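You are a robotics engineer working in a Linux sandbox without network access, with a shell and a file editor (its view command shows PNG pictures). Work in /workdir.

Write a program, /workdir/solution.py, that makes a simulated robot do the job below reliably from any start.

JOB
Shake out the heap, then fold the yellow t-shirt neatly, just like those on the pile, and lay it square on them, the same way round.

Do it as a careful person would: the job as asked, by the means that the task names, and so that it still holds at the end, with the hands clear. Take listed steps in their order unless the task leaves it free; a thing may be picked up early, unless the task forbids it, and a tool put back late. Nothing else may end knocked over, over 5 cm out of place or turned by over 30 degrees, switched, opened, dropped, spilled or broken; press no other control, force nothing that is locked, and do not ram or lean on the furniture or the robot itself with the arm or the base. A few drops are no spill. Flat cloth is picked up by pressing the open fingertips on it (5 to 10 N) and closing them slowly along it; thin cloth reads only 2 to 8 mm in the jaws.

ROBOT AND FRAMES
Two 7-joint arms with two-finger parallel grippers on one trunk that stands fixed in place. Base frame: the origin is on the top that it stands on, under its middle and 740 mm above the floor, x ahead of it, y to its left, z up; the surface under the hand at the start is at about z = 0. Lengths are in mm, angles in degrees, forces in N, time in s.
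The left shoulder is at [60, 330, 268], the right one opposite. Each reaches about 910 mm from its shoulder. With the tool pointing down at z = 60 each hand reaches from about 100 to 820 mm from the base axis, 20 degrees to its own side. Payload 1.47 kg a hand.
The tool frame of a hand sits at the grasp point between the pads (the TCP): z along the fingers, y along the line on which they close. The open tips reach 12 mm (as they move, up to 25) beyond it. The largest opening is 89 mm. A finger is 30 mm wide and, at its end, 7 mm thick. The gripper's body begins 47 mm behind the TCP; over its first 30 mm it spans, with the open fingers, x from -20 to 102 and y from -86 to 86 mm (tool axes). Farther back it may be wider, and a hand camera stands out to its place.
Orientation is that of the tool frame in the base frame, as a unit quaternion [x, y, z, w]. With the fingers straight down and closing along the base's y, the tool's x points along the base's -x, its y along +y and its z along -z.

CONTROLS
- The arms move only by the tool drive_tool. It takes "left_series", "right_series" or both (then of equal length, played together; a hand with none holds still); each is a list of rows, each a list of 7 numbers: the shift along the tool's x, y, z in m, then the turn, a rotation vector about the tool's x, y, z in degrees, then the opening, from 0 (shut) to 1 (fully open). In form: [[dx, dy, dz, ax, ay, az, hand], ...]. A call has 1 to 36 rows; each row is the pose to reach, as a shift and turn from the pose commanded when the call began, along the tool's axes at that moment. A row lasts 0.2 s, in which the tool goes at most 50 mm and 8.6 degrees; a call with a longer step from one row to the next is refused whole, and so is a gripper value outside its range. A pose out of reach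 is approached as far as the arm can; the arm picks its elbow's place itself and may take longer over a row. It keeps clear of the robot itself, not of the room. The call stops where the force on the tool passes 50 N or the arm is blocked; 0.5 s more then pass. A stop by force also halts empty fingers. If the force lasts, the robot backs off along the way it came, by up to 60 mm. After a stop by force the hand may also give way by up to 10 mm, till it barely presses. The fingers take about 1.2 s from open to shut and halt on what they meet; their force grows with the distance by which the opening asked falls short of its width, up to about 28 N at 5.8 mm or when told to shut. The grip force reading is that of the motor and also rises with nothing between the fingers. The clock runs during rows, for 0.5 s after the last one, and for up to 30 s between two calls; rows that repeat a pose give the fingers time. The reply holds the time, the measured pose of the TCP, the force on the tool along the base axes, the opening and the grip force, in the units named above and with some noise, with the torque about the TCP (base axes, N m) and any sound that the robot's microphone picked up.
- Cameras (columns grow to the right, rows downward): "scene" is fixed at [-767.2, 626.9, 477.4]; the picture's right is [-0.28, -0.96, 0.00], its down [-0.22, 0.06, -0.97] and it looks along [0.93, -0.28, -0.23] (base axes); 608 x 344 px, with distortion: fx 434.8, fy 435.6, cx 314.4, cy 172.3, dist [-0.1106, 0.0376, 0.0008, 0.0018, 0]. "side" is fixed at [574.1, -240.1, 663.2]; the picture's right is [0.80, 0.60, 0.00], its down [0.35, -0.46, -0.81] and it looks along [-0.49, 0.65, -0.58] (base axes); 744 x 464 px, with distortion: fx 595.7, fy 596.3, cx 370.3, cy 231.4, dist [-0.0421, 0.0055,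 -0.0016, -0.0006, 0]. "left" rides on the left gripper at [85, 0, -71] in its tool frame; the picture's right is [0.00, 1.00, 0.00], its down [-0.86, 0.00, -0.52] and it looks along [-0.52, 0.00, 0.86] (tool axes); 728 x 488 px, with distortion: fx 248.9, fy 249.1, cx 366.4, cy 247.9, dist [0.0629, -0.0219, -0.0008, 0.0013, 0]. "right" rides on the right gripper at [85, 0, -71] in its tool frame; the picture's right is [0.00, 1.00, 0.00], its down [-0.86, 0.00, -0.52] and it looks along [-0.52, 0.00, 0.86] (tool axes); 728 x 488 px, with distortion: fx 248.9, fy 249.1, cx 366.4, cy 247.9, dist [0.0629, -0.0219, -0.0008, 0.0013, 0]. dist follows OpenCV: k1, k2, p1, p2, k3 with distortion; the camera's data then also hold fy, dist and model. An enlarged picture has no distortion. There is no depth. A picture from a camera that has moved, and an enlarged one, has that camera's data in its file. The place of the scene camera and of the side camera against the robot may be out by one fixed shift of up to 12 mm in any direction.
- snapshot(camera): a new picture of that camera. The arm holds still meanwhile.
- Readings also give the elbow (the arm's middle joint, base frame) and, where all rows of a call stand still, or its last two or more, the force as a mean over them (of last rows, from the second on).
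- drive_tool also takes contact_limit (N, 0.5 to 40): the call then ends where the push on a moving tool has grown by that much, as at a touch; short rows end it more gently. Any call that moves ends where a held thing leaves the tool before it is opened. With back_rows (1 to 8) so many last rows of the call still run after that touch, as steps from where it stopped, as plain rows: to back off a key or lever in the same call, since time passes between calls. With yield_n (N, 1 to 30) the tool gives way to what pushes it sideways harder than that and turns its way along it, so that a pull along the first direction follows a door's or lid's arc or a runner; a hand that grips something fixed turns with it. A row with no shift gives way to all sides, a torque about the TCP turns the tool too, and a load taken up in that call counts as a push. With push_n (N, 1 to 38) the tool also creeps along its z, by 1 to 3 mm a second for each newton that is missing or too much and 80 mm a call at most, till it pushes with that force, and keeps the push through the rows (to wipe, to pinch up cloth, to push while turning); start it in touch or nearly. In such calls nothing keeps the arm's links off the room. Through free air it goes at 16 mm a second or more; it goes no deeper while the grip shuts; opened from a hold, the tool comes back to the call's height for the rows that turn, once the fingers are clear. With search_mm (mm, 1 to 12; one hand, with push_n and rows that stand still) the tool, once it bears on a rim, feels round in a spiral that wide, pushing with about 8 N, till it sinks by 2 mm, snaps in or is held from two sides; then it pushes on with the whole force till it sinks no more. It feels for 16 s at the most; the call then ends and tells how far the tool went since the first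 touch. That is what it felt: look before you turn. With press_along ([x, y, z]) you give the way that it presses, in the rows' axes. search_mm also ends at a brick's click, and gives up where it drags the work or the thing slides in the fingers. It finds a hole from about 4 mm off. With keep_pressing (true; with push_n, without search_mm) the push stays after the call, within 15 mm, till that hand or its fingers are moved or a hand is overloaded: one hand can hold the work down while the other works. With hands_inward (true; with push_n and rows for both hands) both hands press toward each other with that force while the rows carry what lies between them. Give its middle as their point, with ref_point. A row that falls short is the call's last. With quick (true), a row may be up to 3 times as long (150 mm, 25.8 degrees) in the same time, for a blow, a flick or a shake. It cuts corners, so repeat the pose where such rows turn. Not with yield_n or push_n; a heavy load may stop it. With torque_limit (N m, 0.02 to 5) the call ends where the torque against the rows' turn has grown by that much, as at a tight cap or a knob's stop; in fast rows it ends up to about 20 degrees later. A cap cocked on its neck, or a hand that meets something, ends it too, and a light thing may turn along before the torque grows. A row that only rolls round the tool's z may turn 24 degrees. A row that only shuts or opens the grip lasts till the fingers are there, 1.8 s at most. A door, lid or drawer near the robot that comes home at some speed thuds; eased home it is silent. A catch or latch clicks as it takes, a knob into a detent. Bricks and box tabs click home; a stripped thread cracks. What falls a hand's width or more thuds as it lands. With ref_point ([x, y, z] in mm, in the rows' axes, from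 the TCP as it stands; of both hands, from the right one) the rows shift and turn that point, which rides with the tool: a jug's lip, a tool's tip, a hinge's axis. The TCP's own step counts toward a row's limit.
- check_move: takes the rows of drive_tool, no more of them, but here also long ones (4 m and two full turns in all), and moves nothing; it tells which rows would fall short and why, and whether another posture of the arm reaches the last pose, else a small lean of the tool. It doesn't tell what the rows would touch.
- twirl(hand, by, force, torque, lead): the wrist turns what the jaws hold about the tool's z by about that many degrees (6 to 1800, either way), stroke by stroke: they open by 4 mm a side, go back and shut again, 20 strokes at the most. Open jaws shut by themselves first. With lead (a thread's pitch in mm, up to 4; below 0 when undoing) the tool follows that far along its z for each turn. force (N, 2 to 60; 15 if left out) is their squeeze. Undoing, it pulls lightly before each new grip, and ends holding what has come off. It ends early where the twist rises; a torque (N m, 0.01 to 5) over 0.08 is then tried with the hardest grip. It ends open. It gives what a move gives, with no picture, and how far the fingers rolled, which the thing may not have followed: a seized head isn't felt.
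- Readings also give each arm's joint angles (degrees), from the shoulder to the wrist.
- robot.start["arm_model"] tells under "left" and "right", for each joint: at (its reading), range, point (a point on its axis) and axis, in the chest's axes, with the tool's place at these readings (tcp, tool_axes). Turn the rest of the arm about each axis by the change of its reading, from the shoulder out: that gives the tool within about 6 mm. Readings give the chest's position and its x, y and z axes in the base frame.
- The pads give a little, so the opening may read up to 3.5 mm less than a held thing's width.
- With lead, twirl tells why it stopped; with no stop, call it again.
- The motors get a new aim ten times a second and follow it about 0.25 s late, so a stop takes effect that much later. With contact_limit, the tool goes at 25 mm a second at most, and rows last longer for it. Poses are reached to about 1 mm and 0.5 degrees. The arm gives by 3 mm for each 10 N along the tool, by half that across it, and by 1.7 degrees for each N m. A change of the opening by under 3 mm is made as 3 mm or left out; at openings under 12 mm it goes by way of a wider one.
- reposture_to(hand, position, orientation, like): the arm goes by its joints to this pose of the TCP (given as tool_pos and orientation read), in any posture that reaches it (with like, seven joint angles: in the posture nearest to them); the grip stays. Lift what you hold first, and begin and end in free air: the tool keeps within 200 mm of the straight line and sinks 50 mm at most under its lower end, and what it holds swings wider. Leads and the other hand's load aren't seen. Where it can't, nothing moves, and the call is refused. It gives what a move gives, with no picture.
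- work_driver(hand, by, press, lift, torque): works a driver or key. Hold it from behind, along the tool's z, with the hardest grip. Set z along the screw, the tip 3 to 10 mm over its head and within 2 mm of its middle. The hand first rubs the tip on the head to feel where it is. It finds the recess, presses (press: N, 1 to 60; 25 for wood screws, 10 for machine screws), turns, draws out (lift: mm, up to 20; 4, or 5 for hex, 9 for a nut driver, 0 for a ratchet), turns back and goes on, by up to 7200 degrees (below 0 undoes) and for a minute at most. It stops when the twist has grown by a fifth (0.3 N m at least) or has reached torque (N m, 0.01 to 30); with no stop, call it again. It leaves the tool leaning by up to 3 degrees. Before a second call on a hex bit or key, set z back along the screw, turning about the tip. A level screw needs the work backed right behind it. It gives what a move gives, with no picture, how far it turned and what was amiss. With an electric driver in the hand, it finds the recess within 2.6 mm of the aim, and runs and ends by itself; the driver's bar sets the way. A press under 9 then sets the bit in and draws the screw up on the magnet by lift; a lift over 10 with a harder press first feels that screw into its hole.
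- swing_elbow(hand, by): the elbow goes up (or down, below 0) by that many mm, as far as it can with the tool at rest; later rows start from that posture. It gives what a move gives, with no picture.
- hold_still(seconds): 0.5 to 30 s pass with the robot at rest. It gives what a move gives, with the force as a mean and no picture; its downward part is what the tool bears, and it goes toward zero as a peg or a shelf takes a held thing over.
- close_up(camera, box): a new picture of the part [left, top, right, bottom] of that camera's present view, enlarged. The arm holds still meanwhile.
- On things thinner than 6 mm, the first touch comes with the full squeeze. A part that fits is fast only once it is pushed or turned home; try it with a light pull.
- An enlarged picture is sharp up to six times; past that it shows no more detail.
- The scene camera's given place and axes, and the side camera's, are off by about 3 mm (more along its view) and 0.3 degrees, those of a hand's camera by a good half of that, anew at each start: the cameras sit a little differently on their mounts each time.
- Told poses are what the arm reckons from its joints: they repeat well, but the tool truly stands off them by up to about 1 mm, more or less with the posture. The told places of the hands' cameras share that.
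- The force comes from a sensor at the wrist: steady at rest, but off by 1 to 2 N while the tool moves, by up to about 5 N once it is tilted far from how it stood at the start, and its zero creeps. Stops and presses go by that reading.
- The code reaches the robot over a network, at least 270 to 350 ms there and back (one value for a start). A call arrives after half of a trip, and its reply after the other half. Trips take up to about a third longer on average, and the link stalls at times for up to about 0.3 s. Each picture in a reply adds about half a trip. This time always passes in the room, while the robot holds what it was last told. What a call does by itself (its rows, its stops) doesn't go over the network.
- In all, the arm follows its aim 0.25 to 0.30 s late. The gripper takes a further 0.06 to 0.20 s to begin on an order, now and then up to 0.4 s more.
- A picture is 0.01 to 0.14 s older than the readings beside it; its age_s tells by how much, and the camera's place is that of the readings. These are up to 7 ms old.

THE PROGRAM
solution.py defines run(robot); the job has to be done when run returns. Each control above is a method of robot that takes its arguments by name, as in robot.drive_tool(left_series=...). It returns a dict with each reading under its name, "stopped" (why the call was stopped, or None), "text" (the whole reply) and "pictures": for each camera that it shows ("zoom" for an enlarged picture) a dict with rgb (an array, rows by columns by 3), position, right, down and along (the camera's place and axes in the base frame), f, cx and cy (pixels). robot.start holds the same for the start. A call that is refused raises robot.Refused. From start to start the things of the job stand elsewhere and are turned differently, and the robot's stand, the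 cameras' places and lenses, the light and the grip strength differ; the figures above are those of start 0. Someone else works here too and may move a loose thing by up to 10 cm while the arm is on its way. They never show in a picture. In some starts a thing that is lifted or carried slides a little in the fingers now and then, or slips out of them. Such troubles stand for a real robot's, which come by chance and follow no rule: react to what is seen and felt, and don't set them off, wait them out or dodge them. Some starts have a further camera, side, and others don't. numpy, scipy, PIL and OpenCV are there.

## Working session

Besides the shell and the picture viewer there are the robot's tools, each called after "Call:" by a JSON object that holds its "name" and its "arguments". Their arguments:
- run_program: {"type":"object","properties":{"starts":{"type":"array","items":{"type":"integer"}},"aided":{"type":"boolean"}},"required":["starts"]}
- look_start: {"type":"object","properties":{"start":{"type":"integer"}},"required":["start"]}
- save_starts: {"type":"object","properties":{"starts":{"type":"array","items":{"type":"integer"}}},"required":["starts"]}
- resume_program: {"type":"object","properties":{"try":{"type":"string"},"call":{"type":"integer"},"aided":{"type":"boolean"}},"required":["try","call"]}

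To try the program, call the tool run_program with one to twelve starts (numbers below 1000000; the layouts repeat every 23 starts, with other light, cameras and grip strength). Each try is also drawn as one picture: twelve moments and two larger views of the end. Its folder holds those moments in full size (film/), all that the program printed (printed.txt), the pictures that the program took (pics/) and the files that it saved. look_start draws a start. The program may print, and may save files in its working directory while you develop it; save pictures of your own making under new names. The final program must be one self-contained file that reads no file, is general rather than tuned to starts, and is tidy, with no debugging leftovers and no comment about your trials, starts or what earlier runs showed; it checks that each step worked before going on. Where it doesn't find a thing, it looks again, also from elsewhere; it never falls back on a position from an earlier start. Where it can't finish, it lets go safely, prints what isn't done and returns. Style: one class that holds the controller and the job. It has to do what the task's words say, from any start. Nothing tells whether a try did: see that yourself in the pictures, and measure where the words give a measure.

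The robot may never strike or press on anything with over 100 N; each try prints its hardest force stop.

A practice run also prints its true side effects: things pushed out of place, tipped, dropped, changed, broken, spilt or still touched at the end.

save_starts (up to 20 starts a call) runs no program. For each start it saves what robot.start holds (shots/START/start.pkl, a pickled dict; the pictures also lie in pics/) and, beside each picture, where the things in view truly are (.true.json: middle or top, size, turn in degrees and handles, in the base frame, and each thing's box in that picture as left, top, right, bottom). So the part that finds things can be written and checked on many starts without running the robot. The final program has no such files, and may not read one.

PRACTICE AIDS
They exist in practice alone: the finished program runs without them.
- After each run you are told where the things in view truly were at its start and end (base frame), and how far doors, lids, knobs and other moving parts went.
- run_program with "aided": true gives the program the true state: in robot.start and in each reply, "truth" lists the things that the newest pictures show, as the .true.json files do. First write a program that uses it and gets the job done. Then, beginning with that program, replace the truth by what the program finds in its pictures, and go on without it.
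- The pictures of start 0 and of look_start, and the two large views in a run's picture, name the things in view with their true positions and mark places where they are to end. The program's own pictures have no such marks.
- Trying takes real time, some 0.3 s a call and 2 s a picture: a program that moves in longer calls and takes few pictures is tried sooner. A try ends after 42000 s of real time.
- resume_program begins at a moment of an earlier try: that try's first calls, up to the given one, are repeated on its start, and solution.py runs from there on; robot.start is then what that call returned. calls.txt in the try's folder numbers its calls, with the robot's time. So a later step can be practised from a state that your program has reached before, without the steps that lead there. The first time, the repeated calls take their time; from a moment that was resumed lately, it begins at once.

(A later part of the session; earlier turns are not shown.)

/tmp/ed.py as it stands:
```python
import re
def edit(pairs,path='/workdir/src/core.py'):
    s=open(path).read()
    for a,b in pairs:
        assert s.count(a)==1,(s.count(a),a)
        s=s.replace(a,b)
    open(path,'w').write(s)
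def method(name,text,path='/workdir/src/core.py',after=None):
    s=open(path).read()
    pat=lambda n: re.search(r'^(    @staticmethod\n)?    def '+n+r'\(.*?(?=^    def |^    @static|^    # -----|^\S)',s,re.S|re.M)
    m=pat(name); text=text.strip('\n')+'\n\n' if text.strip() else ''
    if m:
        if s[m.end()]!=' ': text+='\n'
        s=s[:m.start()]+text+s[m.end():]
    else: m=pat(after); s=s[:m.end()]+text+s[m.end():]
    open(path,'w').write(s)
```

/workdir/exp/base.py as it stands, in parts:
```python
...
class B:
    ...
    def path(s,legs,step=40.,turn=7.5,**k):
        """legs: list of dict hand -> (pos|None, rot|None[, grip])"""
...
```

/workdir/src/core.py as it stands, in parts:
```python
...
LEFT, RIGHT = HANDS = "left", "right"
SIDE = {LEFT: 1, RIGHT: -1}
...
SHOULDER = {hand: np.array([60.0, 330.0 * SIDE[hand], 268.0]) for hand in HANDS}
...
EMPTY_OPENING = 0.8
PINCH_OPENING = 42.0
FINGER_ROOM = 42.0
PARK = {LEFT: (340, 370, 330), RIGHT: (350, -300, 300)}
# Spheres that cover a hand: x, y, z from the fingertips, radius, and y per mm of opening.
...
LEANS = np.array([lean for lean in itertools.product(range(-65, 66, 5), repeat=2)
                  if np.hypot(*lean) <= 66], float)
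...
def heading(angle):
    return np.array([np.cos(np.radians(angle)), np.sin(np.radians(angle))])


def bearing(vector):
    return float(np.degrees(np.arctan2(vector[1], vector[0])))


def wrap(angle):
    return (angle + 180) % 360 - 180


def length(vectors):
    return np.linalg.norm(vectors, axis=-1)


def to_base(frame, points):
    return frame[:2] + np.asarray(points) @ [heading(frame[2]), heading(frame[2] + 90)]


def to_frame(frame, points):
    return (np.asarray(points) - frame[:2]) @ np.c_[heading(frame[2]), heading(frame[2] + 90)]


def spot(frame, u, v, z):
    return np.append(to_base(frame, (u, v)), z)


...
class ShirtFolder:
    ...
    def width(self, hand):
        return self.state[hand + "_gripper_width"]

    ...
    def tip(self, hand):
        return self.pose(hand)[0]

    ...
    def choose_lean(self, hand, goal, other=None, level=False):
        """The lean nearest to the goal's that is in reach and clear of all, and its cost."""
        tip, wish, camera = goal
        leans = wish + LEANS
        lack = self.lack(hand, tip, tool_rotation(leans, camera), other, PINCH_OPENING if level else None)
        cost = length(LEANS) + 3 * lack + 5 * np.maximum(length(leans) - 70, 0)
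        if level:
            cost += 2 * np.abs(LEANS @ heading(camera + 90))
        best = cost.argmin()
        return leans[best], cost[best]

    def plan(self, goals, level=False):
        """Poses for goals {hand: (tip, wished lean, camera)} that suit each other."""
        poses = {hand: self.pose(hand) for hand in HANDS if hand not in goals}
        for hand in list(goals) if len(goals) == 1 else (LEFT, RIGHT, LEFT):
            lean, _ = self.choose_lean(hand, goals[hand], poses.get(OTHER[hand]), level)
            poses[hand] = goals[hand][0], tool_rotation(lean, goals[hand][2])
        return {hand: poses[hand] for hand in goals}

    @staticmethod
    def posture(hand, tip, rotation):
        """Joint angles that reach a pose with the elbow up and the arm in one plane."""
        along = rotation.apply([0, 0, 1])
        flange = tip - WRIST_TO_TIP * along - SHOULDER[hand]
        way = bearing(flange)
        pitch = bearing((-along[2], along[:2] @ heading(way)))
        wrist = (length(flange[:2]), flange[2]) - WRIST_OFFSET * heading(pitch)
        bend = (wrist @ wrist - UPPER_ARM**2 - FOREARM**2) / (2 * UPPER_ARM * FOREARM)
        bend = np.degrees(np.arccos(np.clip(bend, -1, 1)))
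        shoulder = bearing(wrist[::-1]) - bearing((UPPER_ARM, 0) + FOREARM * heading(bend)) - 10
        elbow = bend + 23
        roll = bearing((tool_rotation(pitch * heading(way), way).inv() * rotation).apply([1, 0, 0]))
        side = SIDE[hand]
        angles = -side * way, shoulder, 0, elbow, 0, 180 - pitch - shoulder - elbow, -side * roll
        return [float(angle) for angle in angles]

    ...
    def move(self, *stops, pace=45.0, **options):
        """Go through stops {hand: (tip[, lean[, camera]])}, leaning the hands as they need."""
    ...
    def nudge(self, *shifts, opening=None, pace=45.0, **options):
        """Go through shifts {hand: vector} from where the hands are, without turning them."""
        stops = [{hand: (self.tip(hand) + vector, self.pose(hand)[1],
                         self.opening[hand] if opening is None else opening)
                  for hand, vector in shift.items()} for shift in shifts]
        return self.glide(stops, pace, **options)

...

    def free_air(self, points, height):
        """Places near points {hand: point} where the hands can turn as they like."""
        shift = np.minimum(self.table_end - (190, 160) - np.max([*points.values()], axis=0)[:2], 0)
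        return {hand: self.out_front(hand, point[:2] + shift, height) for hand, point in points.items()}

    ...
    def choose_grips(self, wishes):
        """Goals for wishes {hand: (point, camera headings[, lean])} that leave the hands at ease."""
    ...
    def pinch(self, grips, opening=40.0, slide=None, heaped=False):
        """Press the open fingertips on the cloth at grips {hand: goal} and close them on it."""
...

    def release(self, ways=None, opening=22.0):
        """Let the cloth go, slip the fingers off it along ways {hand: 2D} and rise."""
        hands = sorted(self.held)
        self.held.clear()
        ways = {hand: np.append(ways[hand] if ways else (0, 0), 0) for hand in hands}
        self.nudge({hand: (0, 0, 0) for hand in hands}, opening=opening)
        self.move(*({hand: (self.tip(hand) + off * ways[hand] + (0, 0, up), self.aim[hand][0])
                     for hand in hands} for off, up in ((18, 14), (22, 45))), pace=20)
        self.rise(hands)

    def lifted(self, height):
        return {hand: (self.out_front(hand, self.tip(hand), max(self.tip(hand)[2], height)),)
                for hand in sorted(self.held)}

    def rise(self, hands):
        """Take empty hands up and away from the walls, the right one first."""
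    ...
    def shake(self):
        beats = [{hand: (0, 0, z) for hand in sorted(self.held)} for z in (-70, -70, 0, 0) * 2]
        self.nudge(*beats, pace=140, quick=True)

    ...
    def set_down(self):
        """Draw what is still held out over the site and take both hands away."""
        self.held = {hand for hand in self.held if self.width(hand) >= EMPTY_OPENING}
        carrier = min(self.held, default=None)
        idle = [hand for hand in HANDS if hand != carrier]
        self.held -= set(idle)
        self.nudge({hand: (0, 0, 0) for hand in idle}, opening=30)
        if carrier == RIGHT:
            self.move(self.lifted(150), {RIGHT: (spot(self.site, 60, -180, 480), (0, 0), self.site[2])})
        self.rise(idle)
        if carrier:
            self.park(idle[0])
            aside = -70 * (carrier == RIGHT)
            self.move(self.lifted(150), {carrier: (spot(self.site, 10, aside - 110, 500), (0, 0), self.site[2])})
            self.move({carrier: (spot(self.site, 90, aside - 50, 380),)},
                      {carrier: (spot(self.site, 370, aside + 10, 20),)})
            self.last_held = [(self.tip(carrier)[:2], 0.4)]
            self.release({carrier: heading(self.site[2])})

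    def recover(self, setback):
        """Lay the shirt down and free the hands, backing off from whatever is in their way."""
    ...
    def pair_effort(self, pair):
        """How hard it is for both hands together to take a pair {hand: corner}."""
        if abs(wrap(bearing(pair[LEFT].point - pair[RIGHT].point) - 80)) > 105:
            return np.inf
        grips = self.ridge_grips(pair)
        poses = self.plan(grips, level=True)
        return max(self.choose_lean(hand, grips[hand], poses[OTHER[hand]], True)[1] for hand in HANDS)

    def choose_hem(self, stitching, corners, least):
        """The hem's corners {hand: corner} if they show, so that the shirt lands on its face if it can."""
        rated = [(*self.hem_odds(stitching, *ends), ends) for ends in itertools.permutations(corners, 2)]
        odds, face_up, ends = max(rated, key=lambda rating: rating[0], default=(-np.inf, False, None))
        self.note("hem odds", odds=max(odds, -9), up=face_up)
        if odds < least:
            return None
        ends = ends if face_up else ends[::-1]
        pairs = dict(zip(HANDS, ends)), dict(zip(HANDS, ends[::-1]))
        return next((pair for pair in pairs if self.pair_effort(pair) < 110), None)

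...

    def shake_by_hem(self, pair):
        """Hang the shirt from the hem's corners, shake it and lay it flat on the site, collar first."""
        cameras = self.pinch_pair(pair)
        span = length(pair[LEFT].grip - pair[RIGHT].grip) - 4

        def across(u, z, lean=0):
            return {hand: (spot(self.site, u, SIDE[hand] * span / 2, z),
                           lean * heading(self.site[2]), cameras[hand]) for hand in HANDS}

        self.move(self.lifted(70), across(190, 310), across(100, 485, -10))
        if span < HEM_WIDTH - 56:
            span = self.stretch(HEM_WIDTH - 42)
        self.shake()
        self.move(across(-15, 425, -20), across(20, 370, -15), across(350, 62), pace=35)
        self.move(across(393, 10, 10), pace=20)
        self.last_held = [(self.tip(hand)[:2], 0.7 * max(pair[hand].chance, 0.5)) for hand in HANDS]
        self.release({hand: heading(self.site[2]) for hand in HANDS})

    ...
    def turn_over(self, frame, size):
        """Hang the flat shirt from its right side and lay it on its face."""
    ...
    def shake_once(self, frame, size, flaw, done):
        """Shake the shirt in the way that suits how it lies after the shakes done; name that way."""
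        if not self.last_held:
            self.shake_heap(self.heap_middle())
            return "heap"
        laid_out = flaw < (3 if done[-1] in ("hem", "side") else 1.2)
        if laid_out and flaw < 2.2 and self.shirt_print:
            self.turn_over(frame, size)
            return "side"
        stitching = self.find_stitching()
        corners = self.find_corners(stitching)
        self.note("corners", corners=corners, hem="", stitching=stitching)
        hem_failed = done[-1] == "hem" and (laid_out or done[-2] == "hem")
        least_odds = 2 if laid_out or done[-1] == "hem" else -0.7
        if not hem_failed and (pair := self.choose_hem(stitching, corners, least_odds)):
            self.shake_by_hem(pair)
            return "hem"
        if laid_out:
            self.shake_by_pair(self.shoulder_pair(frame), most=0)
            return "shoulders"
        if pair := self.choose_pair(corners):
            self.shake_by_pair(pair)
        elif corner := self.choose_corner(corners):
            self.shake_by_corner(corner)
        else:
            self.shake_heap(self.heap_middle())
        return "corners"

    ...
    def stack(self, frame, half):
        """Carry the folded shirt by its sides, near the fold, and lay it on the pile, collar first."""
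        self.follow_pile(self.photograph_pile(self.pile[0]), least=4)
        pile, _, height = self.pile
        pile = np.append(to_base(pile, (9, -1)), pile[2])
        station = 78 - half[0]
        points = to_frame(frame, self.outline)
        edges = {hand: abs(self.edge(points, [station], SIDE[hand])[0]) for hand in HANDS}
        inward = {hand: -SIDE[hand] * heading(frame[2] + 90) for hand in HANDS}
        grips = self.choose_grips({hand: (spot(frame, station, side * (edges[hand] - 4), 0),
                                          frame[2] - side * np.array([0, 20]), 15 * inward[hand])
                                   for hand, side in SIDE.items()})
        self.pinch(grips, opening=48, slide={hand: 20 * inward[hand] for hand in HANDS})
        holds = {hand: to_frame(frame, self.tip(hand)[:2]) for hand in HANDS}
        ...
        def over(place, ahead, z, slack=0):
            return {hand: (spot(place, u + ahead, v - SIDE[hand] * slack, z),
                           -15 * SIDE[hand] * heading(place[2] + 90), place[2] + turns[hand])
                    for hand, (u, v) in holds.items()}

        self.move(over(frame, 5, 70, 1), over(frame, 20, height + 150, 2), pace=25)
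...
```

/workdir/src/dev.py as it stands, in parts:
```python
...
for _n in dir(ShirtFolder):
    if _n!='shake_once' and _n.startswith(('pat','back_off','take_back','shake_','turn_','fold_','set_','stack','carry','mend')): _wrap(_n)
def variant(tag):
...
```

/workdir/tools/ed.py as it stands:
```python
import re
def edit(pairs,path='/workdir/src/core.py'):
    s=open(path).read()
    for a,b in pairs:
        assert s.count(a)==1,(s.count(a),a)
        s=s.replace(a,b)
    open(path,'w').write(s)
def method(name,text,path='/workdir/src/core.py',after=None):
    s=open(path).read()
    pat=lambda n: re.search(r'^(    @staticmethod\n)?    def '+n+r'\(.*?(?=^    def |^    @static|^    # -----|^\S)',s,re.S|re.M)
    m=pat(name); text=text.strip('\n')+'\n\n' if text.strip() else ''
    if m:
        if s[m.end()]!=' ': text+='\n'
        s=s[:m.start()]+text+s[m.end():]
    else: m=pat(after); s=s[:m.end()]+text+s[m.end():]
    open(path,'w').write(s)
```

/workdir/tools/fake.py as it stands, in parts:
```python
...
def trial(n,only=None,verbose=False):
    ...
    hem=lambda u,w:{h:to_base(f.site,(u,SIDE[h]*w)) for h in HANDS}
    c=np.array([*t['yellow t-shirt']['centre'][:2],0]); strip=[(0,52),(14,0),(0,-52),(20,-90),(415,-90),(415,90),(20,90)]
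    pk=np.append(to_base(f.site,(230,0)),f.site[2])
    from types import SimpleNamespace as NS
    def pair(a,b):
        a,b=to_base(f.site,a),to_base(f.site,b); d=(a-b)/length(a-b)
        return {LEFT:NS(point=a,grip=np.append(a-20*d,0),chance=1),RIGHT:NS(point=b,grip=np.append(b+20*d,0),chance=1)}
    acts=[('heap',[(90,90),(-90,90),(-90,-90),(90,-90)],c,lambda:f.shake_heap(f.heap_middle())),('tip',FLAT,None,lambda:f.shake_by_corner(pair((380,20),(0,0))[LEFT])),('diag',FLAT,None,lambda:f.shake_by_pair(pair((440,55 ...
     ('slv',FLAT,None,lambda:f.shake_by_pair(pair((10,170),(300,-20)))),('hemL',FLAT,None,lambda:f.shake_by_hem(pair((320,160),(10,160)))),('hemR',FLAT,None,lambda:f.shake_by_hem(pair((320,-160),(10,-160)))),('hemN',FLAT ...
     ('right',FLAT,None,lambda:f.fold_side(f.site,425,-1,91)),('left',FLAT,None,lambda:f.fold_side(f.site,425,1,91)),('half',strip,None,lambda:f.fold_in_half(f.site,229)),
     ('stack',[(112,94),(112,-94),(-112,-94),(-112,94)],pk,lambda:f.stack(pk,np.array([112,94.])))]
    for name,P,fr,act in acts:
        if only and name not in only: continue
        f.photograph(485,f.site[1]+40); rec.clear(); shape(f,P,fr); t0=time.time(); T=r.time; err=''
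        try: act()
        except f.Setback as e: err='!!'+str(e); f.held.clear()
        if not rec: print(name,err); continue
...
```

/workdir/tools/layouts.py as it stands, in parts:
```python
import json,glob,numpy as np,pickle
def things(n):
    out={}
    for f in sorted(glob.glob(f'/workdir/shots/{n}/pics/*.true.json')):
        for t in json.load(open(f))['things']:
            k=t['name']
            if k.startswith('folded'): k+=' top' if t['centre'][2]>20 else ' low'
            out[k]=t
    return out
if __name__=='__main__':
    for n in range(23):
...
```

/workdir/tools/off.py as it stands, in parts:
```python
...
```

```bash
cd /workdir; for s in 75 79; do grep -n -A22 '>> stack' runs/046_start$s/log.txt | head -26 | cut -c1-250; grep 'survey' runs/046_start$s/log.txt | cut -c1-300; echo; done; grep -n -B6 -A2 'no room' runs/046_start69/log.txt | cut -c1-250; grep 'survey' runs/046_start69/log.txt | cut -c1-300
```

```text
300:[230 622s r4662] # >> stack 
301-[231 626s r4664]   l[336,568,380]t12 F1 w88.8 r[351,-299,300]t0 F0 w88.8 [-40,-28,-5,118,6,82,-45] [6,-37,0,134,0,83,6] repos  
302-[232 626s r4664] # pinch g={l:([392,403,0] [2,-15] 8.3) r:([417,228,0] [-2,15] 8.3)}
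303-[233 628s r4666]   l[392,403,189]t15 F1 w88.8 r[350,-300,300]t0 F0 w88.8 [-16,-22,-6,141,14,64,-20] [6,-37,0,134,0,83,6] repos  
304-[234 631s r4668]   l[392,403,190]t15 F1 w88.8 r[418,227,190]t15 F0 w88.8 [-16,-22,-6,141,14,64,-19] [47,30,9,83,7,57,43] repos  
305-[235 634s r4670]   l[392,403,95]t15 F1 w48.0 r[417,229,95]t15 F0 w47.6 [-14,-12,-7,150,18,47,-25] [47,36,9,90,7,44,41] drive  
306-[236 638s r4682]   l[391,403,14]t15 F1 w48.0 r[417,228,14]t15 F0 w47.6 [-12,2,-7,152,29,33,-36] [47,43,9,92,7,35,40] drive contact_limit 
307-[237 640s r4715]   l[395,382,13]t15 F4 w8.4 r[414,249,13]t15 F2 w7.2 [-10,1,-5,153,30,31,-34] [49,46,9,87,7,36,42] drive push_n 
308-[238 643s r4774]   l[415,384,189]t15 F1 w7.6 r[434,253,189]t15 F1 w7.2 [-12,-18,-5,139,15,63,-16] [48,37,9,72,6,61,44] drive  
309-[239 647s r4841]   l[390,665,190]t0 F1 w7.6 r[388,535,191]t68 F2 w6.8 [-23,1,-23,118,1,61,-46] [67,81,11,28,1,3,60] drive  
310-[240 650s r4891]   l[387,665,155]t0 F1 w7.6 r[388,532,159]t66 F3 w6.8 [-23,3,-23,122,1,55,-47] [68,85,4,25,0,4,66] drive  right hand out of reach, approached as far as the arm can: row 5 (row 5: the arm is stretched; short by 4.0 mm and 4.0 degre
311-[240 650s r4891] # setback the left hand fell short 
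312-[240 650s r4891] # >> set_down 
313-[241 651s r4919]   l[387,666,155]t0 F1 w7.6 r[388,532,159]t66 F2 w30.0 [-23,3,-23,122,1,55,-47] [68,85,4,25,0,4,66] drive  
314-[242 653s r4945]   l[387,666,155]t0 F1 w7.6 r[387,532,226]t69 F2 w30.0 [-23,3,-23,122,1,55,-47] [66,73,10,39,1,0,62] drive  
315-[243 655s r4985]   l[387,666,155]t0 F1 w7.6 r[388,532,229]t65 F2 w88.4 [-23,3,-23,122,1,55,-47] [71,73,-5,35,2,7,71] drive  
316-[244 659s r5037]   l[387,666,155]t0 F1 w7.6 r[350,-300,300]t0 F0 w88.4 [-23,3,-23,122,1,55,-47] [6,-37,0,134,0,83,6] repos  
317-[245 664s r5115]   l[250,169,501]t0 F2 w7.6 r[350,-300,300]t0 F0 w88.4 [-15,-36,25,92,17,121,24] [6,-37,0,134,0,83,6] drive  
318-[246 669s r5183]   l[586,348,22]t0 F4 w7.6 r[350,-300,300]t0 F0 w88.4 [-22,27,22,115,-15,40,19] [6,-37,0,134,0,83,6] drive  
319-[247 671s r5214]   l[586,348,22]t0 F1 w21.6 r[350,-300,300]t0 F0 w88.4 [-22,27,22,115,-15,40,18] [6,-37,0,134,0,83,6] drive  
320-[248 673s r5236]   l[607,352,66]t5 F1 w21.6 r[350,-300,300]t0 F0 w88.4 [-24,23,23,115,-13,40,17] [6,-37,0,134,0,83,6] drive  
321-[249 674s r5243]   l[606,351,136]t3 F1 w21.6 r[350,-300,300]t0 F0 w88.4 [-24,18,24,108,-9,53,14] [6,-37,0,134,0,83,6] drive  
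322-[250 676s r5244]   l[527,352,190]t0 F1 w88.4 r[350,-300,300]t0 F0 w88.4 [-27,0,24,119,0,60,7] [6,-37,0,134,0,83,6] drive  
--
599:[458 1221s r8403] # >> stack 
600-[459 1224s r8404]   l[336,569,380]t12 F2 w88.4 r[351,-300,300]t0 F1 w88.4 [-40,-28,-5,117,6,82,-45] [6,-37,0,134,0,83,6] repos  
[10 20s r17] # survey end=[717,738] pile=([339,602,0] [106,88] 40.5) mark=[315,603,2] site=[220,275,10] obst=([530,80,0] [62,75] 78.0) ([502,80,0] [62,53] 78.0) ([328,-194,0] [98,198] 8.0)

256:[199 504s r3788] # >> stack 
257-[200 508s r3790]   l[238,562,380]t12 F1 w88.9 r[350,-300,300]t0 F0 w88.4 [-56,-40,-4,124,8,89,-58] [6,-37,0,134,0,83,6] repos  
258-[201 508s r3792] # pinch g={l:([392,369,0] [5,-14] 17.5) r:([444,203,0] [-5,14] 17.5)}
259-[202 511s r3794]   l[393,368,190]t15 F1 w88.9 r[350,-300,300]t0 F0 w88.4 [-7,-27,-9,146,13,60,-4] [6,-37,0,134,0,83,6] repos  
260-[203 514s r3796]   l[393,369,190]t15 F2 w88.9 r[445,202,190]t15 F0 w88.4 [-7,-27,-9,146,13,60,-4] [42,31,11,80,8,61,30] repos  
261-[204 516s r3798]   l[391,369,95]t15 F1 w48.4 r[444,204,95]t15 F1 w48.4 [-4,-17,-11,155,18,42,-10] [42,37,11,88,8,48,28] drive  
262-[205 520s r3820]   l[392,369,14]t15 F1 w48.4 r[444,204,15]t16 F3 w48.4 [0,-1,-12,156,33,27,-24] [63,44,-6,89,-15,41,51] drive contact_limit 
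263-[206 522s r3856]   l[399,349,13]t15 F3 w7.9 r[439,224,14]t15 F4 w3.5 [2,0,-10,156,35,26,-23] [64,47,-6,84,-14,43,52] drive push_n 
264-[207 526s r3929]   l[418,353,182]t15 F2 w7.7 r[457,230,180]t15 F0 w3.5 [-4,-22,-8,143,14,57,-1] [43,39,12,70,6,64,32] drive  
265-[208 530s r4009]   l[231,651,182]t1 F1 w7.3 r[221,525,184]t50 F0 w3.5 [-22,-23,-37,138,-16,62,-53] [69,59,16,57,10,18,68] drive  
266-[209 534s r4099]   l[136,662,60]t1 F3 w7.3 r[126,531,63]t62 F6 w3.5 [-24,-16,-56,154,-24,38,-64] [59,81,50,53,18,15,41] drive  
267-[210 536s r4170]   l[156,662,55]t2 F9 w7.7 r[140,528,61]t63 F14 w3.5 [-19,-12,-56,152,-20,36,-63] [58,82,50,52,18,17,40] drive  
268-[211 538s r4243]   l[155,662,56]t2 F1 w31.7 r[139,530,64]t63 F3 w31.9 [-20,-12,-56,152,-20,37,-63] [58,82,51,52,18,17,39] drive  
269-[212 541s r4296]   l[160,682,97]t15 F1 w31.7 r[142,504,94]t52 F0 w31.7 [-29,-26,-48,158,-46,33,-43] [60,69,37,56,17,28,57] drive  
270-[212 541s r4296] # setback the right hand fell short 
271-[212 541s r4296] # >> set_down 
272-[213 542s r4308]   l[160,683,97]t15 F1 w31.7 r[142,504,94]t52 F0 w31.7 [-29,-26,-48,158,-46,33,-43] [60,69,37,56,17,28,57] drive  
273-[214 544s r4327]   l[160,682,168]t13 F1 w31.7 r[141,504,163]t51 F0 w31.7 [-28,-36,-42,151,-38,52,-48] [61,64,35,53,16,37,63] drive  
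274-[215 546s r4329]   l[160,683,167]t12 F1 w31.7 r[143,505,191]t54 F0 w88.9 [-28,-36,-42,151,-38,52,-49] [59,61,37,57,18,33,61] drive  
275-[216 549s r4331]   l[160,683,167]t12 F1 w31.7 r[349,-300,300]t0 F0 w88.9 [-28,-36,-42,151,-38,52,-49] [6,-37,0,134,0,83,6] repos  
276-[217 550s r4332]   l[200,572,190]t0 F2 w88.9 r[350,-299,300]t0 F0 w88.9 [-24,-45,-31,152,-23,70,-43] [6,-37,0,134,0,83,6] drive  
277-[217 550s r4332] # >> take_back 
278-[218 552s r4334]   l[176,443,380]t12 F2 w88.9 r[350,-300,300]t0 F1 w88.9 [-55,-64,-3,134,8,104,-54] [6,-37,0,134,0,83,6] repos  
--
522:[402 1041s r7495] # >> stack 
523-[403 1045s r7497]   l[238,562,380]t12 F2 w88.4 r[350,-301,300]t0 F0 w88.4 [-56,-40,-4,125,8,89,-58] [6,-37,0,134,0,83,6] repos  
[14 22s r20] # survey end=[719,732] pile=([181,586,-6] [108,90] 33.3) mark=[157,590,-5] site=[220,270,10] obst=([531,77,0] [61,73] 78.0) ([503,77,0] [61,51] 78.0) ([330,-194,0] [100,198] 8.0)

607-[453 1215s r8644]   l[533,498,95]t0 F0 w35.2 r[559,234,94]t14 F1 w35.6 [-17,14,-3,119,1,47,76] [48,54,1,59,-2,54,-2] drive  
608-[454 1220s r8656]   l[531,498,7]t0 F1 w35.6 r[559,234,11]t12 F1 w35.6 [-19,24,-1,121,0,35,76] [46,64,3,53,0,52,-4] drive contact_limit 
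609-[455 1222s r8691]   l[534,499,5]t0 F7 w3.7 r[561,238,6]t12 F8 w2.8 [-19,24,-1,121,0,34,76] [46,66,3,51,0,52,-4] drive push_n 
610-[456 1227s r8749]   l[297,418,482]t11 F0 w3.7 r[340,159,479]t14 F1 w2.3 [-18,-22,0,90,-2,123,81] [53,16,8,55,0,96,6] drive  
611-[457 1230s r8777]   l[297,418,481]t11 F1 w3.7 r[340,160,478]t14 F1 w2.3 [-19,-22,0,90,-2,123,81] [52,16,10,55,-1,96,6] drive quick 
612-[458 1236s r8856]   l[542,458,63]t0 F1 w3.7 r[589,201,63]t11 F1 w2.3 [-17,17,2,121,-1,42,85] [42,60,3,52,1,58,-12] drive  
613:[458 1236s r8856] # setback no room for the right arm 
614-[458 1236s r8856] # >> set_down 
615-[459 1238s r8874]   l[542,458,63]t0 F1 w3.7 r[587,201,63]t11 F1 w29.7 [-17,17,2,121,-1,42,85] [43,59,3,53,1,57,-11] drive  
[10 17s r15] # survey end=[714,735] pile=([233,577,9] [108,90] 33.0) mark=[210,575,10] site=[220,270,10] obst=([528,81,0] [62,73] 78.0) ([500,81,0] [62,51] 78.0) ([329,-193,0] [99,198] 8.0)
```

```bash
cd /workdir; python tools/fake.py $(seq -s, 0 22) site; echo; cat tools/pin.py; python tools/pin.py 046 | tail -30
```

```text
0 [220,265,10] [235,574,8] ; 1 [230,260,12] [231,581,0] ; 2 [230,160,12] [266,489,-3] ; 3 [210,50,14] [277,376,5] ; 4 [220,265,10] [289,577,10] ; 5 [230,170,8] [318,478,2] ; 6 [220,275,10] [338,601,0] ; 7 [230,150,14] [365,474,1] ; 8 [230,150,14] [246,481,-4] ; 9 [210,40,16] [325,374,7] ; 10 [220,270,10] [177,584,-6] ; 11 [210,55,12] [282,375,5] ; 12 [180,20,18] [371,363,8] ; 13 [230,150,14] [251,484,-5] ; 14 [210,100,14] [251,435,-6] ; 15 [210,40,16] [325,370,3] ; 16 [220,115,10] [297,431,3] ; 17 [220,260,10] [329,574,10] ; 18 [210,50,14] [270,380,0] ; 19 [220,70,10] [367,390,2] ; 20 [210,40,16] [320,371,-1] ; 21 [190,65,10] [349,379,-6] ; 22 [220,270,10] [208,573,7] ; 
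import sys,re,glob; sys.path.insert(0,'/workdir/tools')
from off import *
from kin import Arm
A={h:Arm(h) for h in HANDS}; rows=[]
for run in sys.argv[1].split(','):
  for d in sorted(glob.glob(f'/workdir/runs/{run}_start*')):
    L=open(d+'/log.txt').read().split('\n'); act=''; todo=None
    for l in L:
        m=re.search(r'# >> (\w+)',l)
        if m: act=m[1].replace('shake_','')
        if '# pinch' in l: todo=[h for h in HANDS if h[0]+':(' in l]; n=0
        m=re.search(r'l(\S+)t\d+ F(\d+) w(\S+) r(\S+)t\d+ F(\d+) w(\S+) (\[[-\d,]+\]) (\[[-\d,]+\]) drive push_n',l)
        if m and todo:
            n+=1
            for h in list(todo):
                k=h==RIGHT; t,R,P,_=A[h].fk(np.radians(eval(m[7+k]))); w=float(m[3+3*k])
                rows.append((abs(np.degrees(np.arcsin(R[2,1]))),np.degrees(np.arcsin(R[2,0])),w,n,act,h,d[14:],m[1+3*k],l.split()[0]))
                if w>=.8: todo.remove(h)
rows=[r for r in rows if r[4]!='stack']
for lo,hi in((0,3),(3,6),(6,9),(9,12),(12,16),(16,40)):
    q=[r for r in rows if lo<=r[0]<hi and r[3]==1]; print(lo,hi,len(q),'empty',sum(r[2]<.8 for r in q),'thin',sum(.8<=r[2]<2.5 for r in q))
for r in rows:
    if r[2]<.8 or r[3]>1: print(f'{r[0]:.0f} {r[1]:.0f}',*r[2:])
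0 3 390 empty 4 thin 8
3 6 29 empty 1 thin 2
6 9 4 empty 0 thin 0
9 12 2 empty 0 thin 0
12 16 1 empty 0 thin 1
16 40 9 empty 2 thin 4
24 -4 0.0 1 by_hem right 046_start69 [618,222,6] [113
24 -5 0.0 2 by_hem right 046_start69 [610,220,14] [117
24 -5 0.0 3 by_hem right 046_start69 [611,220,16] [121
0 -0 0.0 1 by_pair left 046_start73 [565,301,6] [43
1 0 3.2 2 by_pair left 046_start73 [566,302,7] [47
1 -0 0.0 1 by_pair left 046_start75 [621,399,6] [302
0 -0 6.4 2 by_pair left 046_start75 [620,399,8] [306
1 0 0.0 1 by_hem right 046_start76 [545,102,3] [60
0 -0 4.3 2 by_hem right 046_start76 [545,103,4] [64
3 9 0.0 1 by_hem right 046_start76 [605,166,5] [167
4 9 3.9 2 by_hem right 046_start76 [605,167,6] [171
0 -0 0.0 1 by_hem left 046_start76 [514,400,2] [298
0 -0 0.0 2 by_hem left 046_start76 [514,399,1] [302
0 0 0.0 3 by_hem left 046_start76 [514,399,2] [306
31 9 0.4 1 turn_over left 046_start88 [641,-16,18] [95
30 10 0.0 2 turn_over left 046_start88 [640,-16,21] [99
30 9 0.0 3 turn_over left 046_start88 [640,-16,24] [103
```

```bash
cd /workdir; cp src/core.py exp/core_v7.py; cat > /tmp/e.py <<'EOF'
import sys; sys.path.insert(0,'/workdir/tools')
from ed import *
method('turn_over','')
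method('swing_round','''
    def swing_round(self, pair):
        """Hang the face-up shirt from the hem's corners, turn it and lay it crosswise on its face."""
        grips = self.ridge_grips(pair, turns=(-135, -90, -180))
        self.pinch(grips, opening=36)
        way, final = self.ridge_heading(pair), self.site[2] + 180
        start = to_frame(self.site, (self.tip(LEFT) + self.tip(RIGHT))[:2] / 2)
        span = length(pair[LEFT].grip - pair[RIGHT].grip) - 4

        def turned(part, middle, z):
            turn = part * (final - way)
            ends = SIDE[LEFT] * span / 2 * heading(way + turn - self.site[2])
            return {hand: (spot(self.site, *(middle + SIDE[hand] * ends), z), (0, 0),
                           min(grips[hand][2] + turn, self.site[2] + 70)) for hand in HANDS}

        self.move(self.lifted(70), *(turned(part, start + part * ((190, 20) - start), z)
                                     for part, z in ((0.25, 230), (0.5, 350), (0.75, 440), (1, 480))))
        self.shake()
        self.move(turned(1, (180, 90), 410), turned(1, (170, 150), 330), turned(1, (170, -60), 60), pace=35)
        self.move(turned(1, (170, -95), 10), pace=20)
        self.last_held = [(self.tip(hand)[:2], 0.7 * max(pair[hand].chance, 0.5)) for hand in HANDS]
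        self.release({hand: -heading(self.site[2] + 90) for hand in HANDS})
''',after='shake_by_hem')
method('ridge_grips','''
    @staticmethod
    def ridge_heading(pair):
        return 80 + wrap(bearing(pair[LEFT].point - pair[RIGHT].point) - 80)

    def ridge_grips(self, pair, turns=(0, -45, 45, -90, 90, -20, 20, -70, 70)):
        cameras = self.ridge_heading(pair) + np.array(turns)
        return self.choose_grips({hand: (pair[hand].grip, cameras) for hand in HANDS})
''')
edit([
("if abs(wrap(bearing(pair[LEFT].point - pair[RIGHT].point) - 80)) > 105:","if abs(self.ridge_heading(pair) - 80) > 105:"),
('''        """The hem's corners {hand: corner} if they show, so that the shirt lands on its face if it can."""''',
 '''        """The hem's corners {hand: corner} if they show, and whether the shirt will land on its face."""'''),
('''        return next((pair for pair in pairs if self.pair_effort(pair) < 110), None)''',
 '''        return next(((pair, pair is pairs[0]) for pair in pairs if self.pair_effort(pair) < 110), None)'''),
("cost += 2 * np.abs(LEANS @ heading(camera + 90))","cost += 3 * np.abs(LEANS @ heading(camera + 90))"),
('''        laid_out = flaw < (3 if done[-1] in ("hem", "side") else 1.2)
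        if laid_out and flaw < 2.2 and self.shirt_print:
            self.turn_over(frame, size)
            return "side"
''','''        laid_out = flaw < (3 if done[-1] == "hem" else 1.2)
'''),
('''        hem_failed = done[-1] == "hem" and (laid_out or done[-2] == "hem")
        least_odds = 2 if laid_out or done[-1] == "hem" else -0.7
        if not hem_failed and (pair := self.choose_hem(stitching, corners, least_odds)):
            self.shake_by_hem(pair)
            return "hem"
''','''        least_odds = 2 if laid_out or done[-1] == "hem" else -2 if done[-1] == "swing" else -0.7
        if hem := self.choose_hem(stitching, corners, least_odds):
            pair, lands_on_face = hem
            if not lands_on_face and done[-1] != "swing":
                self.swing_round(pair)
                return "swing"
            if not (done[-1] == "hem" and (laid_out or done[-2] == "hem")):
                self.shake_by_hem(pair)
                return "hem"
'''),
])
EOF
python /tmp/e.py
sed -i "s/('turn',FLAT,None,lambda:f.turn_over(f.site,415))/('swing',FLAT,None,lambda:f.swing_round(pair((415,157),(415,-157)))),('swingN',FLAT,None,lambda:f.swing_round(pair((0,157),(0,-157)))),('swingA',FLAT,None,lambda:f.swing_round(pair((400,100),(150,-90)))),('swingB',FLAT,None,lambda:f.swing_round(pair((100,150),(320,-70)))),('hemS',FLAT,None,lambda:f.shake_by_hem(pair((325,-110),(15,-110))))/" tools/fake.py
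sed -i "s/'shake_','turn_'/'shake_','swing'/" src/dev.py
cat tools/off.py | head -30
python tools/fake.py 0,6,7,9,12,14 swing,swingN,swingA,swingB,hemS
```

```text
import sys,json,pickle,glob,numpy as np,cv2
sys.path[:0]=['/workdir/src','/workdir/tools']
from core import *
import core
class Dummy:
    class Refused(Exception): pass
    def __init__(s,n=7): s.start=pickle.load(open(f'/workdir/shots/{n}/start.pkl','rb'))
def pic(path):
    c=json.load(open(path[:-4]+'.json')); c['rgb']=cv2.imread(path)[:,:,::-1].copy(); return ShirtFolder.balance(c)
def fmt(v): return str(np.round(np.array(v,float)).astype(int).tolist()).replace(' ','')
def fromlook(path,cls=ShirtFolder,height=4):
    p=pickle.load(open(path,'rb')); f=cls(Dummy()); f.pile,f.site,f.obstacles,f.table_end,f.pile_print=p['pile'],p['site'],p['obst'],p['end'],p['pp']
    f.photograph=lambda *a,**k: f.balance(p); f.note=lambda w,**v: print('  ',w,{k:fmt(a) for k,a in v.items()}); f.picture=f.look(height); return f
0 site [220,265,10] pile [235,574,8]
 swing 26s cpu1.3 apart  48 room  17 el 153 reach 183-501 lean  5 j6  23 j7  94 p  0/ 0 | room   8 el 209 reach 371-639 lean 65 j6  12 j7  39 p 35/ 6 
 swingN 26s cpu1.3 apart  48 room  28 el 153 reach 183-501 lean 25 j6  23 j7 119 p 25/ 1 | room   9 el 231 reach 371-639 lean 65 j6  12 j7 103 p  0/ 0 
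 swingA 26s cpu1.2 apart  48 room  57 el 153 reach 183-501 lean  5 j6  23 j7  99 p  0/ 0 | room   9 el 231 reach 371-639 lean 65 j6  12 j7 151 p  0/ 0 
 swingB 24s cpu1.2 apart  47 room  32 el 153 reach 184-502 lean  5 j6  22 j7  94 p  0/ 0 | room   8 el 225 reach 371-638 lean 65 j6  12 j7  43 p 16/ 2 
 hemS  27s cpu1.3 apart  13 room  11 el 187 reach 370-543 lean 20 j6  22 j7  86 p  0/ 0 | room   9 el 213 reach 371-628 lean 25 j6  37 j7  58 p  0/ 0 
6 site [220,275,10] pile [338,601,0]
 swing 26s cpu1.4 apart  49 room  17 el 158 reach 189-501 lean  7 j6  27 j7  92 p  0/ 0 | room  10 el 205 reach 371-648 lean 65 j6  14 j7  39 p 30/ 0 
 swingN 27s cpu1.4 apart  49 room  28 el 158 reach 189-501 lean 25 j6  27 j7 117 p 25/ 1 | room  14 el 211 reach 371-648 lean 65 j6  14 j7 104 p  0/ 0 
 swingA 26s cpu1.3 apart  49 room  57 el 158 reach 189-501 lean  7 j6  27 j7 100 p  0/ 0 | room  11 el 211 reach 371-648 lean 65 j6  14 j7 151 p  0/ 0 
 swingB 24s cpu1.3 apart  48 room  38 el 158 reach 190-501 lean  7 j6  22 j7  92 p  0/ 0 | room  12 el 217 reach 371-647 lean 65 j6  14 j7  32 p 18/ 0 
 hemS  27s cpu1.3 apart  13 room  21 el 183 reach 372-544 lean 20 j6  22 j7  85 p  0/ 0 | room   8 el 209 reach 371-629 lean 27 j6  31 j7  60 p  0/ 0 
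7 site [230,150,14] pile [365,474,1]
 swing 26s cpu1.3 apart  27 room  19 el  18 reach 235-517 lean  0 j6  24 j7 110 p  0/ 0 | room   8 el 211 reach 371-628 lean 43 j6  32 j7  75 p 34/ 2 
 swingN 26s cpu1.3 apart  27 room  21 el   7 reach 188-517 lean 29 j6  24 j7 110 p 29/ 0 | room  24 el 267 reach 326-628 lean 43 j6  27 j7  91 p  0/ 0 
 swingA 26s cpu1.3 apart  27 room  57 el  18 reach 235-517 lean  0 j6  24 j7 110 p  0/ 0 | room  19 el 267 reach 371-628 lean 43 j6  42 j7 141 p 15/ 2 
 swingB 24s cpu1.1 apart  28 room  34 el  19 reach 193-518 lean  5 j6  24 j7 110 p  5/ 1 | room  23 el 244 reach 371-628 lean 43 j6  42 j7  32 p  0/ 0 
 hemS  26s cpu1.3 apart  13 room  20 el 110 reach 356-537 lean 20 j6  20 j7 112 p  0/ 0 | room  12 el 238 reach 370-628 lean 20 j6  30 j7  68 p  0/ 0 
9 site [210,40,16] pile [325,374,7]
 swing 25s cpu1.2 apart  27 room  46 el  -9 reach 296-542 lean 32 j6  29 j7 122 p  0/ 0 | room   9 el 228 reach 371-628 lean 38 j6  52 j7 111 p  0/ 0 
 swingN 26s cpu1.2 apart  21 room  41 el  -9 reach 202-542 lean 34 j6  29 j7 122 p 18/ 1 | room  19 el 311 reach 228-628 lean 38 j6  22 j7  81 p  0/ 0 
 swingA 26s cpu1.1 apart  27 room  57 el  -9 reach 296-542 lean 32 j6  29 j7 122 p  0/ 0 | room  11 el 311 reach 371-628 lean 38 j6  38 j7 130 p  5/ 1 
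 swingB 24s cpu1.1 apart  29 room  36 el  -9 reach 202-542 lean 32 j6  28 j7 122 p  5/ 1 | room  19 el 313 reach 371-627 lean 43 j6  46 j7  32 p  0/ 0 
 hemS  26s cpu1.3 apart  13 room  23 el  -2 reach 345-534 lean 39 j6  19 j7 133 p  0/ 0 | room  22 el 283 reach 272-611 lean 20 j6  23 j7  74 p  0/ 0 
12 site [180,20,18] pile [371,363,8]
 swing 25s cpu1.2 apart  27 room  40 el -17 reach 297-540 lean 36 j6  29 j7 128 p  0/ 0 | room   9 el 262 reach 371-628 lean 43 j6  41 j7 109 p  0/ 0 
 swingN 26s cpu1.2 apart  20 room  44 el -17 reach 195-540 lean 36 j6  29 j7  83 p 16/ 0 | room  18 el 341 reach 197-621 lean 43 j6  22 j7  81 p  0/ 0 
 swingA 26s cpu1.1 apart  27 room  57 el -17 reach 297-540 lean 36 j6  29 j7 128 p  0/ 0 | room  18 el 341 reach 369-626 lean 43 j6  30 j7 127 p  0/ 0 
 swingB 24s cpu1.1 apart  27 room  35 el -16 reach 210-541 lean 36 j6  29 j7 128 p 16/ 0 | room  17 el 338 reach 371-620 lean 43 j6  41 j7  33 p  0/ 0 
 hemS  26s cpu1.2 apart  13 room  16 el -12 reach 319-533 lean 38 j6  17 j7 159 p  0/ 0 | room  20 el 309 reach 242-594 lean 20 j6  22 j7  75 p  0/ 0 
14 site [210,100,14] pile [251,435,-6]
 swing 25s cpu1.1 apart  26 room  39 el  -1 reach 254-523 lean 16 j6  26 j7 117 p  0/ 0 | room   9 el 225 reach 371-627 lean 35 j6  49 j7 117 p  5/ 1 
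 swingN 26s cpu1.1 apart  26 room  21 el  -5 reach 190-523 lean 29 j6  26 j7 117 p 29/ 0 | room  24 el 308 reach 273-627 lean 35 j6  24 j7  89 p  0/ 0 
 swingA 26s cpu1.0 apart  26 room  57 el  -1 reach 254-523 lean 16 j6  26 j7 117 p  0/ 0 | room  10 el 308 reach 371-627 lean 35 j6  36 j7 137 p  0/ 0 
 swingB 24s cpu0.9 apart  24 room  39 el   0 reach 183-524 lean 16 j6  26 j7 116 p  5/ 1 | room  23 el 293 reach 371-628 lean 35 j6  49 j7  30 p  0/ 0 
 hemS  26s cpu1.1 apart  13 room  20 el  16 reach 343-531 lean 20 j6  19 j7 126 p  0/ 0 | room  22 el 269 reach 317-623 lean 20 j6  26 j7  69 p  0/ 0 
```

```bash
cd /workdir; cat > /tmp/e.py <<'EOF'
import sys; sys.path.insert(0,'/workdir/tools')
from ed import *
method('swing_round','''
    def swing_round(self, pair):
        """Hang the face-up shirt from the hem's corners, turn it and lay it crosswise on its face."""
        grips = self.ridge_grips(pair, turns=(-135, -90, -180, -110, -160))
        self.pinch(grips, opening=36)
        way = self.ridge_heading(pair)
        span = length(pair[LEFT].grip - pair[RIGHT].grip) - 4
        start = (self.tip(LEFT) + self.tip(RIGHT))[:2] / 2
        end = to_base(self.site, (310, -110)) - (span / 2, 0)

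        def turned(aside, z, part=1.0):
            turn = part * (180 - way)
            middle = start + part * (end + (0, aside) - start)
            return self.within_reach({
                hand: (np.append(middle + side * span / 2 * heading(way + turn), z), (0, 0),
                       min(grips[hand][2] + turn, 70)) for hand, side in SIDE.items()}, 895)

        self.move(self.lifted(70), *(turned(90, z, part) for part, z in
                                     ((0.25, 230), (0.5, 350), (0.75, 440), (1, 480))))
        self.shake()
        self.move(turned(100, 400), turned(250, 250), turned(40, 55), pace=35)
        self.move(turned(0, 10), pace=20)
        self.last_held = [(self.tip(hand)[:2], 0.7 * max(pair[hand].chance, 0.5)) for hand in HANDS]
        self.release({hand: (0, -1) for hand in HANDS})
''')
method('within_reach','''
    @staticmethod
    def within_reach(stop, reach):
        """A stop for both hands, shifted to the right till it lies that near the right shoulder."""
        x, y, z = stop[RIGHT][0] - SHOULDER[RIGHT]
        shift = 0, min(np.sqrt(reach**2 - x**2 - z**2) - y, 0), 0
        return {hand: (tip + shift, *rest) for hand, (tip, *rest) in stop.items()}
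''',after='free_air')
method('release','''
    def release(self, ways=None, opening=22.0):
        """Let the cloth go, slip the fingers off it along ways {hand: 2D} and rise."""
        hands = sorted(self.held)
        self.held.clear()
        ways = {hand: np.append(ways[hand] if ways else (0, 0), 0) for hand in hands}
        self.nudge({hand: (0, 0, 0) for hand in hands}, opening=opening)
        try:
            self.move(*({hand: (self.tip(hand) + off * ways[hand] + (0, 0, up), self.aim[hand][0])
                         for hand in hands} for off, up in ((18, 14), (22, 45))), pace=20)
            self.rise(hands)
        except self.Setback as setback:
            self.recover(setback)
''')
edit([
('''        self.held = {hand for hand in self.held if self.width(hand) >= EMPTY_OPENING}
        carrier = min(self.held, default=None)
''','''        self.held = {hand for hand in self.held
                     if self.width(hand) >= EMPTY_OPENING and self.tip(hand)[2] > 80}
        carrier = min(self.held, default=None)
'''),
('''        """Draw what is still held out over the site and take both hands away."""''',
 '''        """Draw what still hangs from a hand out over the site and take both hands away."""'''),
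('''            return {hand: (spot(place, u + ahead, v - SIDE[hand] * slack, z),
                           -15 * SIDE[hand] * heading(place[2] + 90), place[2] + turns[hand])
                    for hand, (u, v) in holds.items()}
''','''            return self.within_reach({
                hand: (spot(place, u + ahead, v - SIDE[hand] * slack, z),
                       -15 * SIDE[hand] * heading(place[2] + 90), place[2] + turns[hand])
                for hand, (u, v) in holds.items()}, 919)
'''),
('''        pile, _, height = self.pile
        pile = np.append(to_base(pile, (9, -1)), pile[2])
''','''        pile, pile_half, height = self.pile
        column = to_frame(pile, SHOULDER[LEFT][:2])
        away = np.clip(column, -pile_half, pile_half) - column
        shift = np.clip(COLUMN_ROOM - length(away), 0, 12) * heading(bearing(away))
        pile = np.append(to_base(pile, shift + (9, -1)), pile[2])
'''),
("FINGER_ROOM = 42.0\n","FINGER_ROOM, COLUMN_ROOM = 42.0, 92.0\n"),
])
EOF
python /tmp/e.py
python tools/fake.py 0,6,7,9,12,14 swing,swingN,swingB,stack
```

```text
0 site [220,265,10] pile [235,574,8]
 swing 26s cpu1.4 apart  58 room  17 el 169 reach 182-502 lean  7 j6  28 j7  78 p  0/ 0 | room   8 el 209 reach 371-628 lean 58 j6  11 j7  39 p 35/ 6 
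 swingN 26s cpu1.4 apart  32 room  28 el 169 reach 180-502 lean 25 j6  28 j7 103 p 25/ 1 | room   4 el 237 reach 371-628 lean 58 j6  11 j7 103 p  0/ 0 
 swingB 24s cpu1.2 apart  56 room  32 el 169 reach 184-503 lean  7 j6  22 j7  78 p  0/ 0 | room  11 el 236 reach 371-628 lean 58 j6  11 j7  25 p 18/ 0 
 stack 45s cpu1.6 apart  29 room   9 el 218 reach 187-410 lean 16 j6  26 j7  66 p 15/15 | room   4 el 224 reach 371-628 lean 47 j6  -3 j7  72 p 34/14 
6 site [220,275,10] pile [338,601,0]
 swing 26s cpu1.3 apart  56 room  17 el 168 reach 182-502 lean  8 j6  29 j7  77 p  0/ 0 | room  11 el 205 reach 371-628 lean 58 j6  11 j7  39 p 30/ 0 
 swingN 26s cpu1.2 apart  56 room  28 el 174 reach 182-502 lean 25 j6  29 j7 102 p 25/ 1 | room   8 el 228 reach 371-629 lean 58 j6  11 j7 104 p  0/ 0 
 swingB 24s cpu1.2 apart  56 room  38 el 174 reach 182-503 lean  7 j6  22 j7  76 p  0/ 0 | room  12 el 228 reach 371-628 lean 58 j6  11 j7  24 p 18/ 0 
 stack 47s cpu1.5 apart  45 room   3 el 159 reach 216-440 lean 25 j6  15 j7  59 p 15/15 | room   4 el 143 reach 371-639 lean 69 j6  -8 j7  77 p 15/14 
7 site [230,150,14] pile [365,474,1]
 swing 26s cpu1.1 apart  62 room  19 el  75 reach 209-515 lean  0 j6  23 j7  91 p  0/ 0 | room   8 el 211 reach 371-628 lean 45 j6  30 j7  75 p 34/ 2 
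 swingN 26s cpu1.1 apart  62 room  21 el  21 reach 188-515 lean 29 j6  23 j7  91 p 29/ 0 | room  11 el 255 reach 326-628 lean 45 j6  27 j7  91 p  0/ 0 
 swingB 24s cpu1.0 apart  60 room  34 el  78 reach 193-516 lean  5 j6  23 j7  90 p  5/ 1 | room  11 el 244 reach 371-628 lean 45 j6  30 j7  32 p  0/ 0 
 stack  2s cpu0.2 apart  45 room  90 el 159 reach 260-414 lean 15 j6  37 j7  26 p -1/-1 | room  48 el 392 reach 371-501 lean 15 j6  40 j7  29 p -1/-1 !!no room for the right arm
9 site [210,40,16] pile [325,374,7]
 swing 25s cpu1.0 apart  31 room  46 el -21 reach 271-533 lean 20 j6  25 j7 103 p  0/ 0 | room   9 el 228 reach 371-629 lean 28 j6  45 j7 111 p  0/ 0 
 swingN 26s cpu1.1 apart  22 room  41 el -21 reach 202-533 lean 34 j6  25 j7 103 p 18/ 1 | room   6 el 282 reach 228-629 lean 28 j6  22 j7  81 p  0/ 0 
 swingB 24s cpu1.0 apart  37 room  36 el -23 reach 202-534 lean 18 j6  25 j7 103 p  5/ 1 | room   6 el 302 reach 371-627 lean 28 j6  45 j7  25 p  0/ 0 
 stack 46s cpu1.2 apart  42 room   9 el  22 reach 187-384 lean 15 j6  11 j7  35 p 15/15 | room   4 el 321 reach 280-612 lean 39 j6 -35 j7  61 p 39/14 
12 site [180,20,18] pile [371,363,8]
 swing 12s cpu0.7 apart  72 room  40 el -20 reach 363-537 lean  5 j6  32 j7  93 p  0/ 0 | room  17 el 262 reach 371-628 lean 25 j6  54 j7  89 p  0/ 0 !!no room for the left arm
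 swingN 12s cpu0.7 apart  20 room  44 el -20 reach 195-537 lean 34 j6  39 j7  48 p 16/ 0 | room  57 el 404 reach 197-626 lean 25 j6  22 j7  81 p  0/ 0 !!no room for the left arm
 swingB 11s cpu0.7 apart  32 room  35 el -18 reach 210-538 lean 22 j6  35 j7  93 p 16/ 0 | room  46 el 338 reach 371-618 lean 25 j6  43 j7  24 p  0/ 0 !!no room for the left arm
 stack 44s cpu0.9 apart  43 room  17 el   8 reach 184-402 lean 15 j6   7 j7  42 p 15/15 | room   5 el 297 reach 346-626 lean 15 j6  17 j7  55 p 14/13 
14 site [210,100,14] pile [251,435,-6]
 swing 25s cpu0.9 apart  48 room  39 el   3 reach 218-519 lean  5 j6  24 j7  99 p  0/ 0 | room   8 el 225 reach 371-628 lean 32 j6  46 j7 117 p  5/ 1 
 swingN 26s cpu1.0 apart  62 room  21 el   3 reach 190-519 lean 29 j6  24 j7  99 p 29/ 0 | room  11 el 286 reach 273-628 lean 32 j6  24 j7  89 p  0/ 0 
 swingB 24s cpu0.8 apart  60 room  39 el   1 reach 183-520 lean  5 j6  24 j7  98 p  5/ 1 | room  11 el 286 reach 371-628 lean 32 j6  46 j7  30 p  0/ 0 
 stack 47s cpu1.1 apart  27 room   5 el  88 reach 184-372 lean 30 j6  14 j7  53 p 15/15 | room   4 el 285 reach 339-616 lean 29 j6 -11 j7  81 p 29/13 
```

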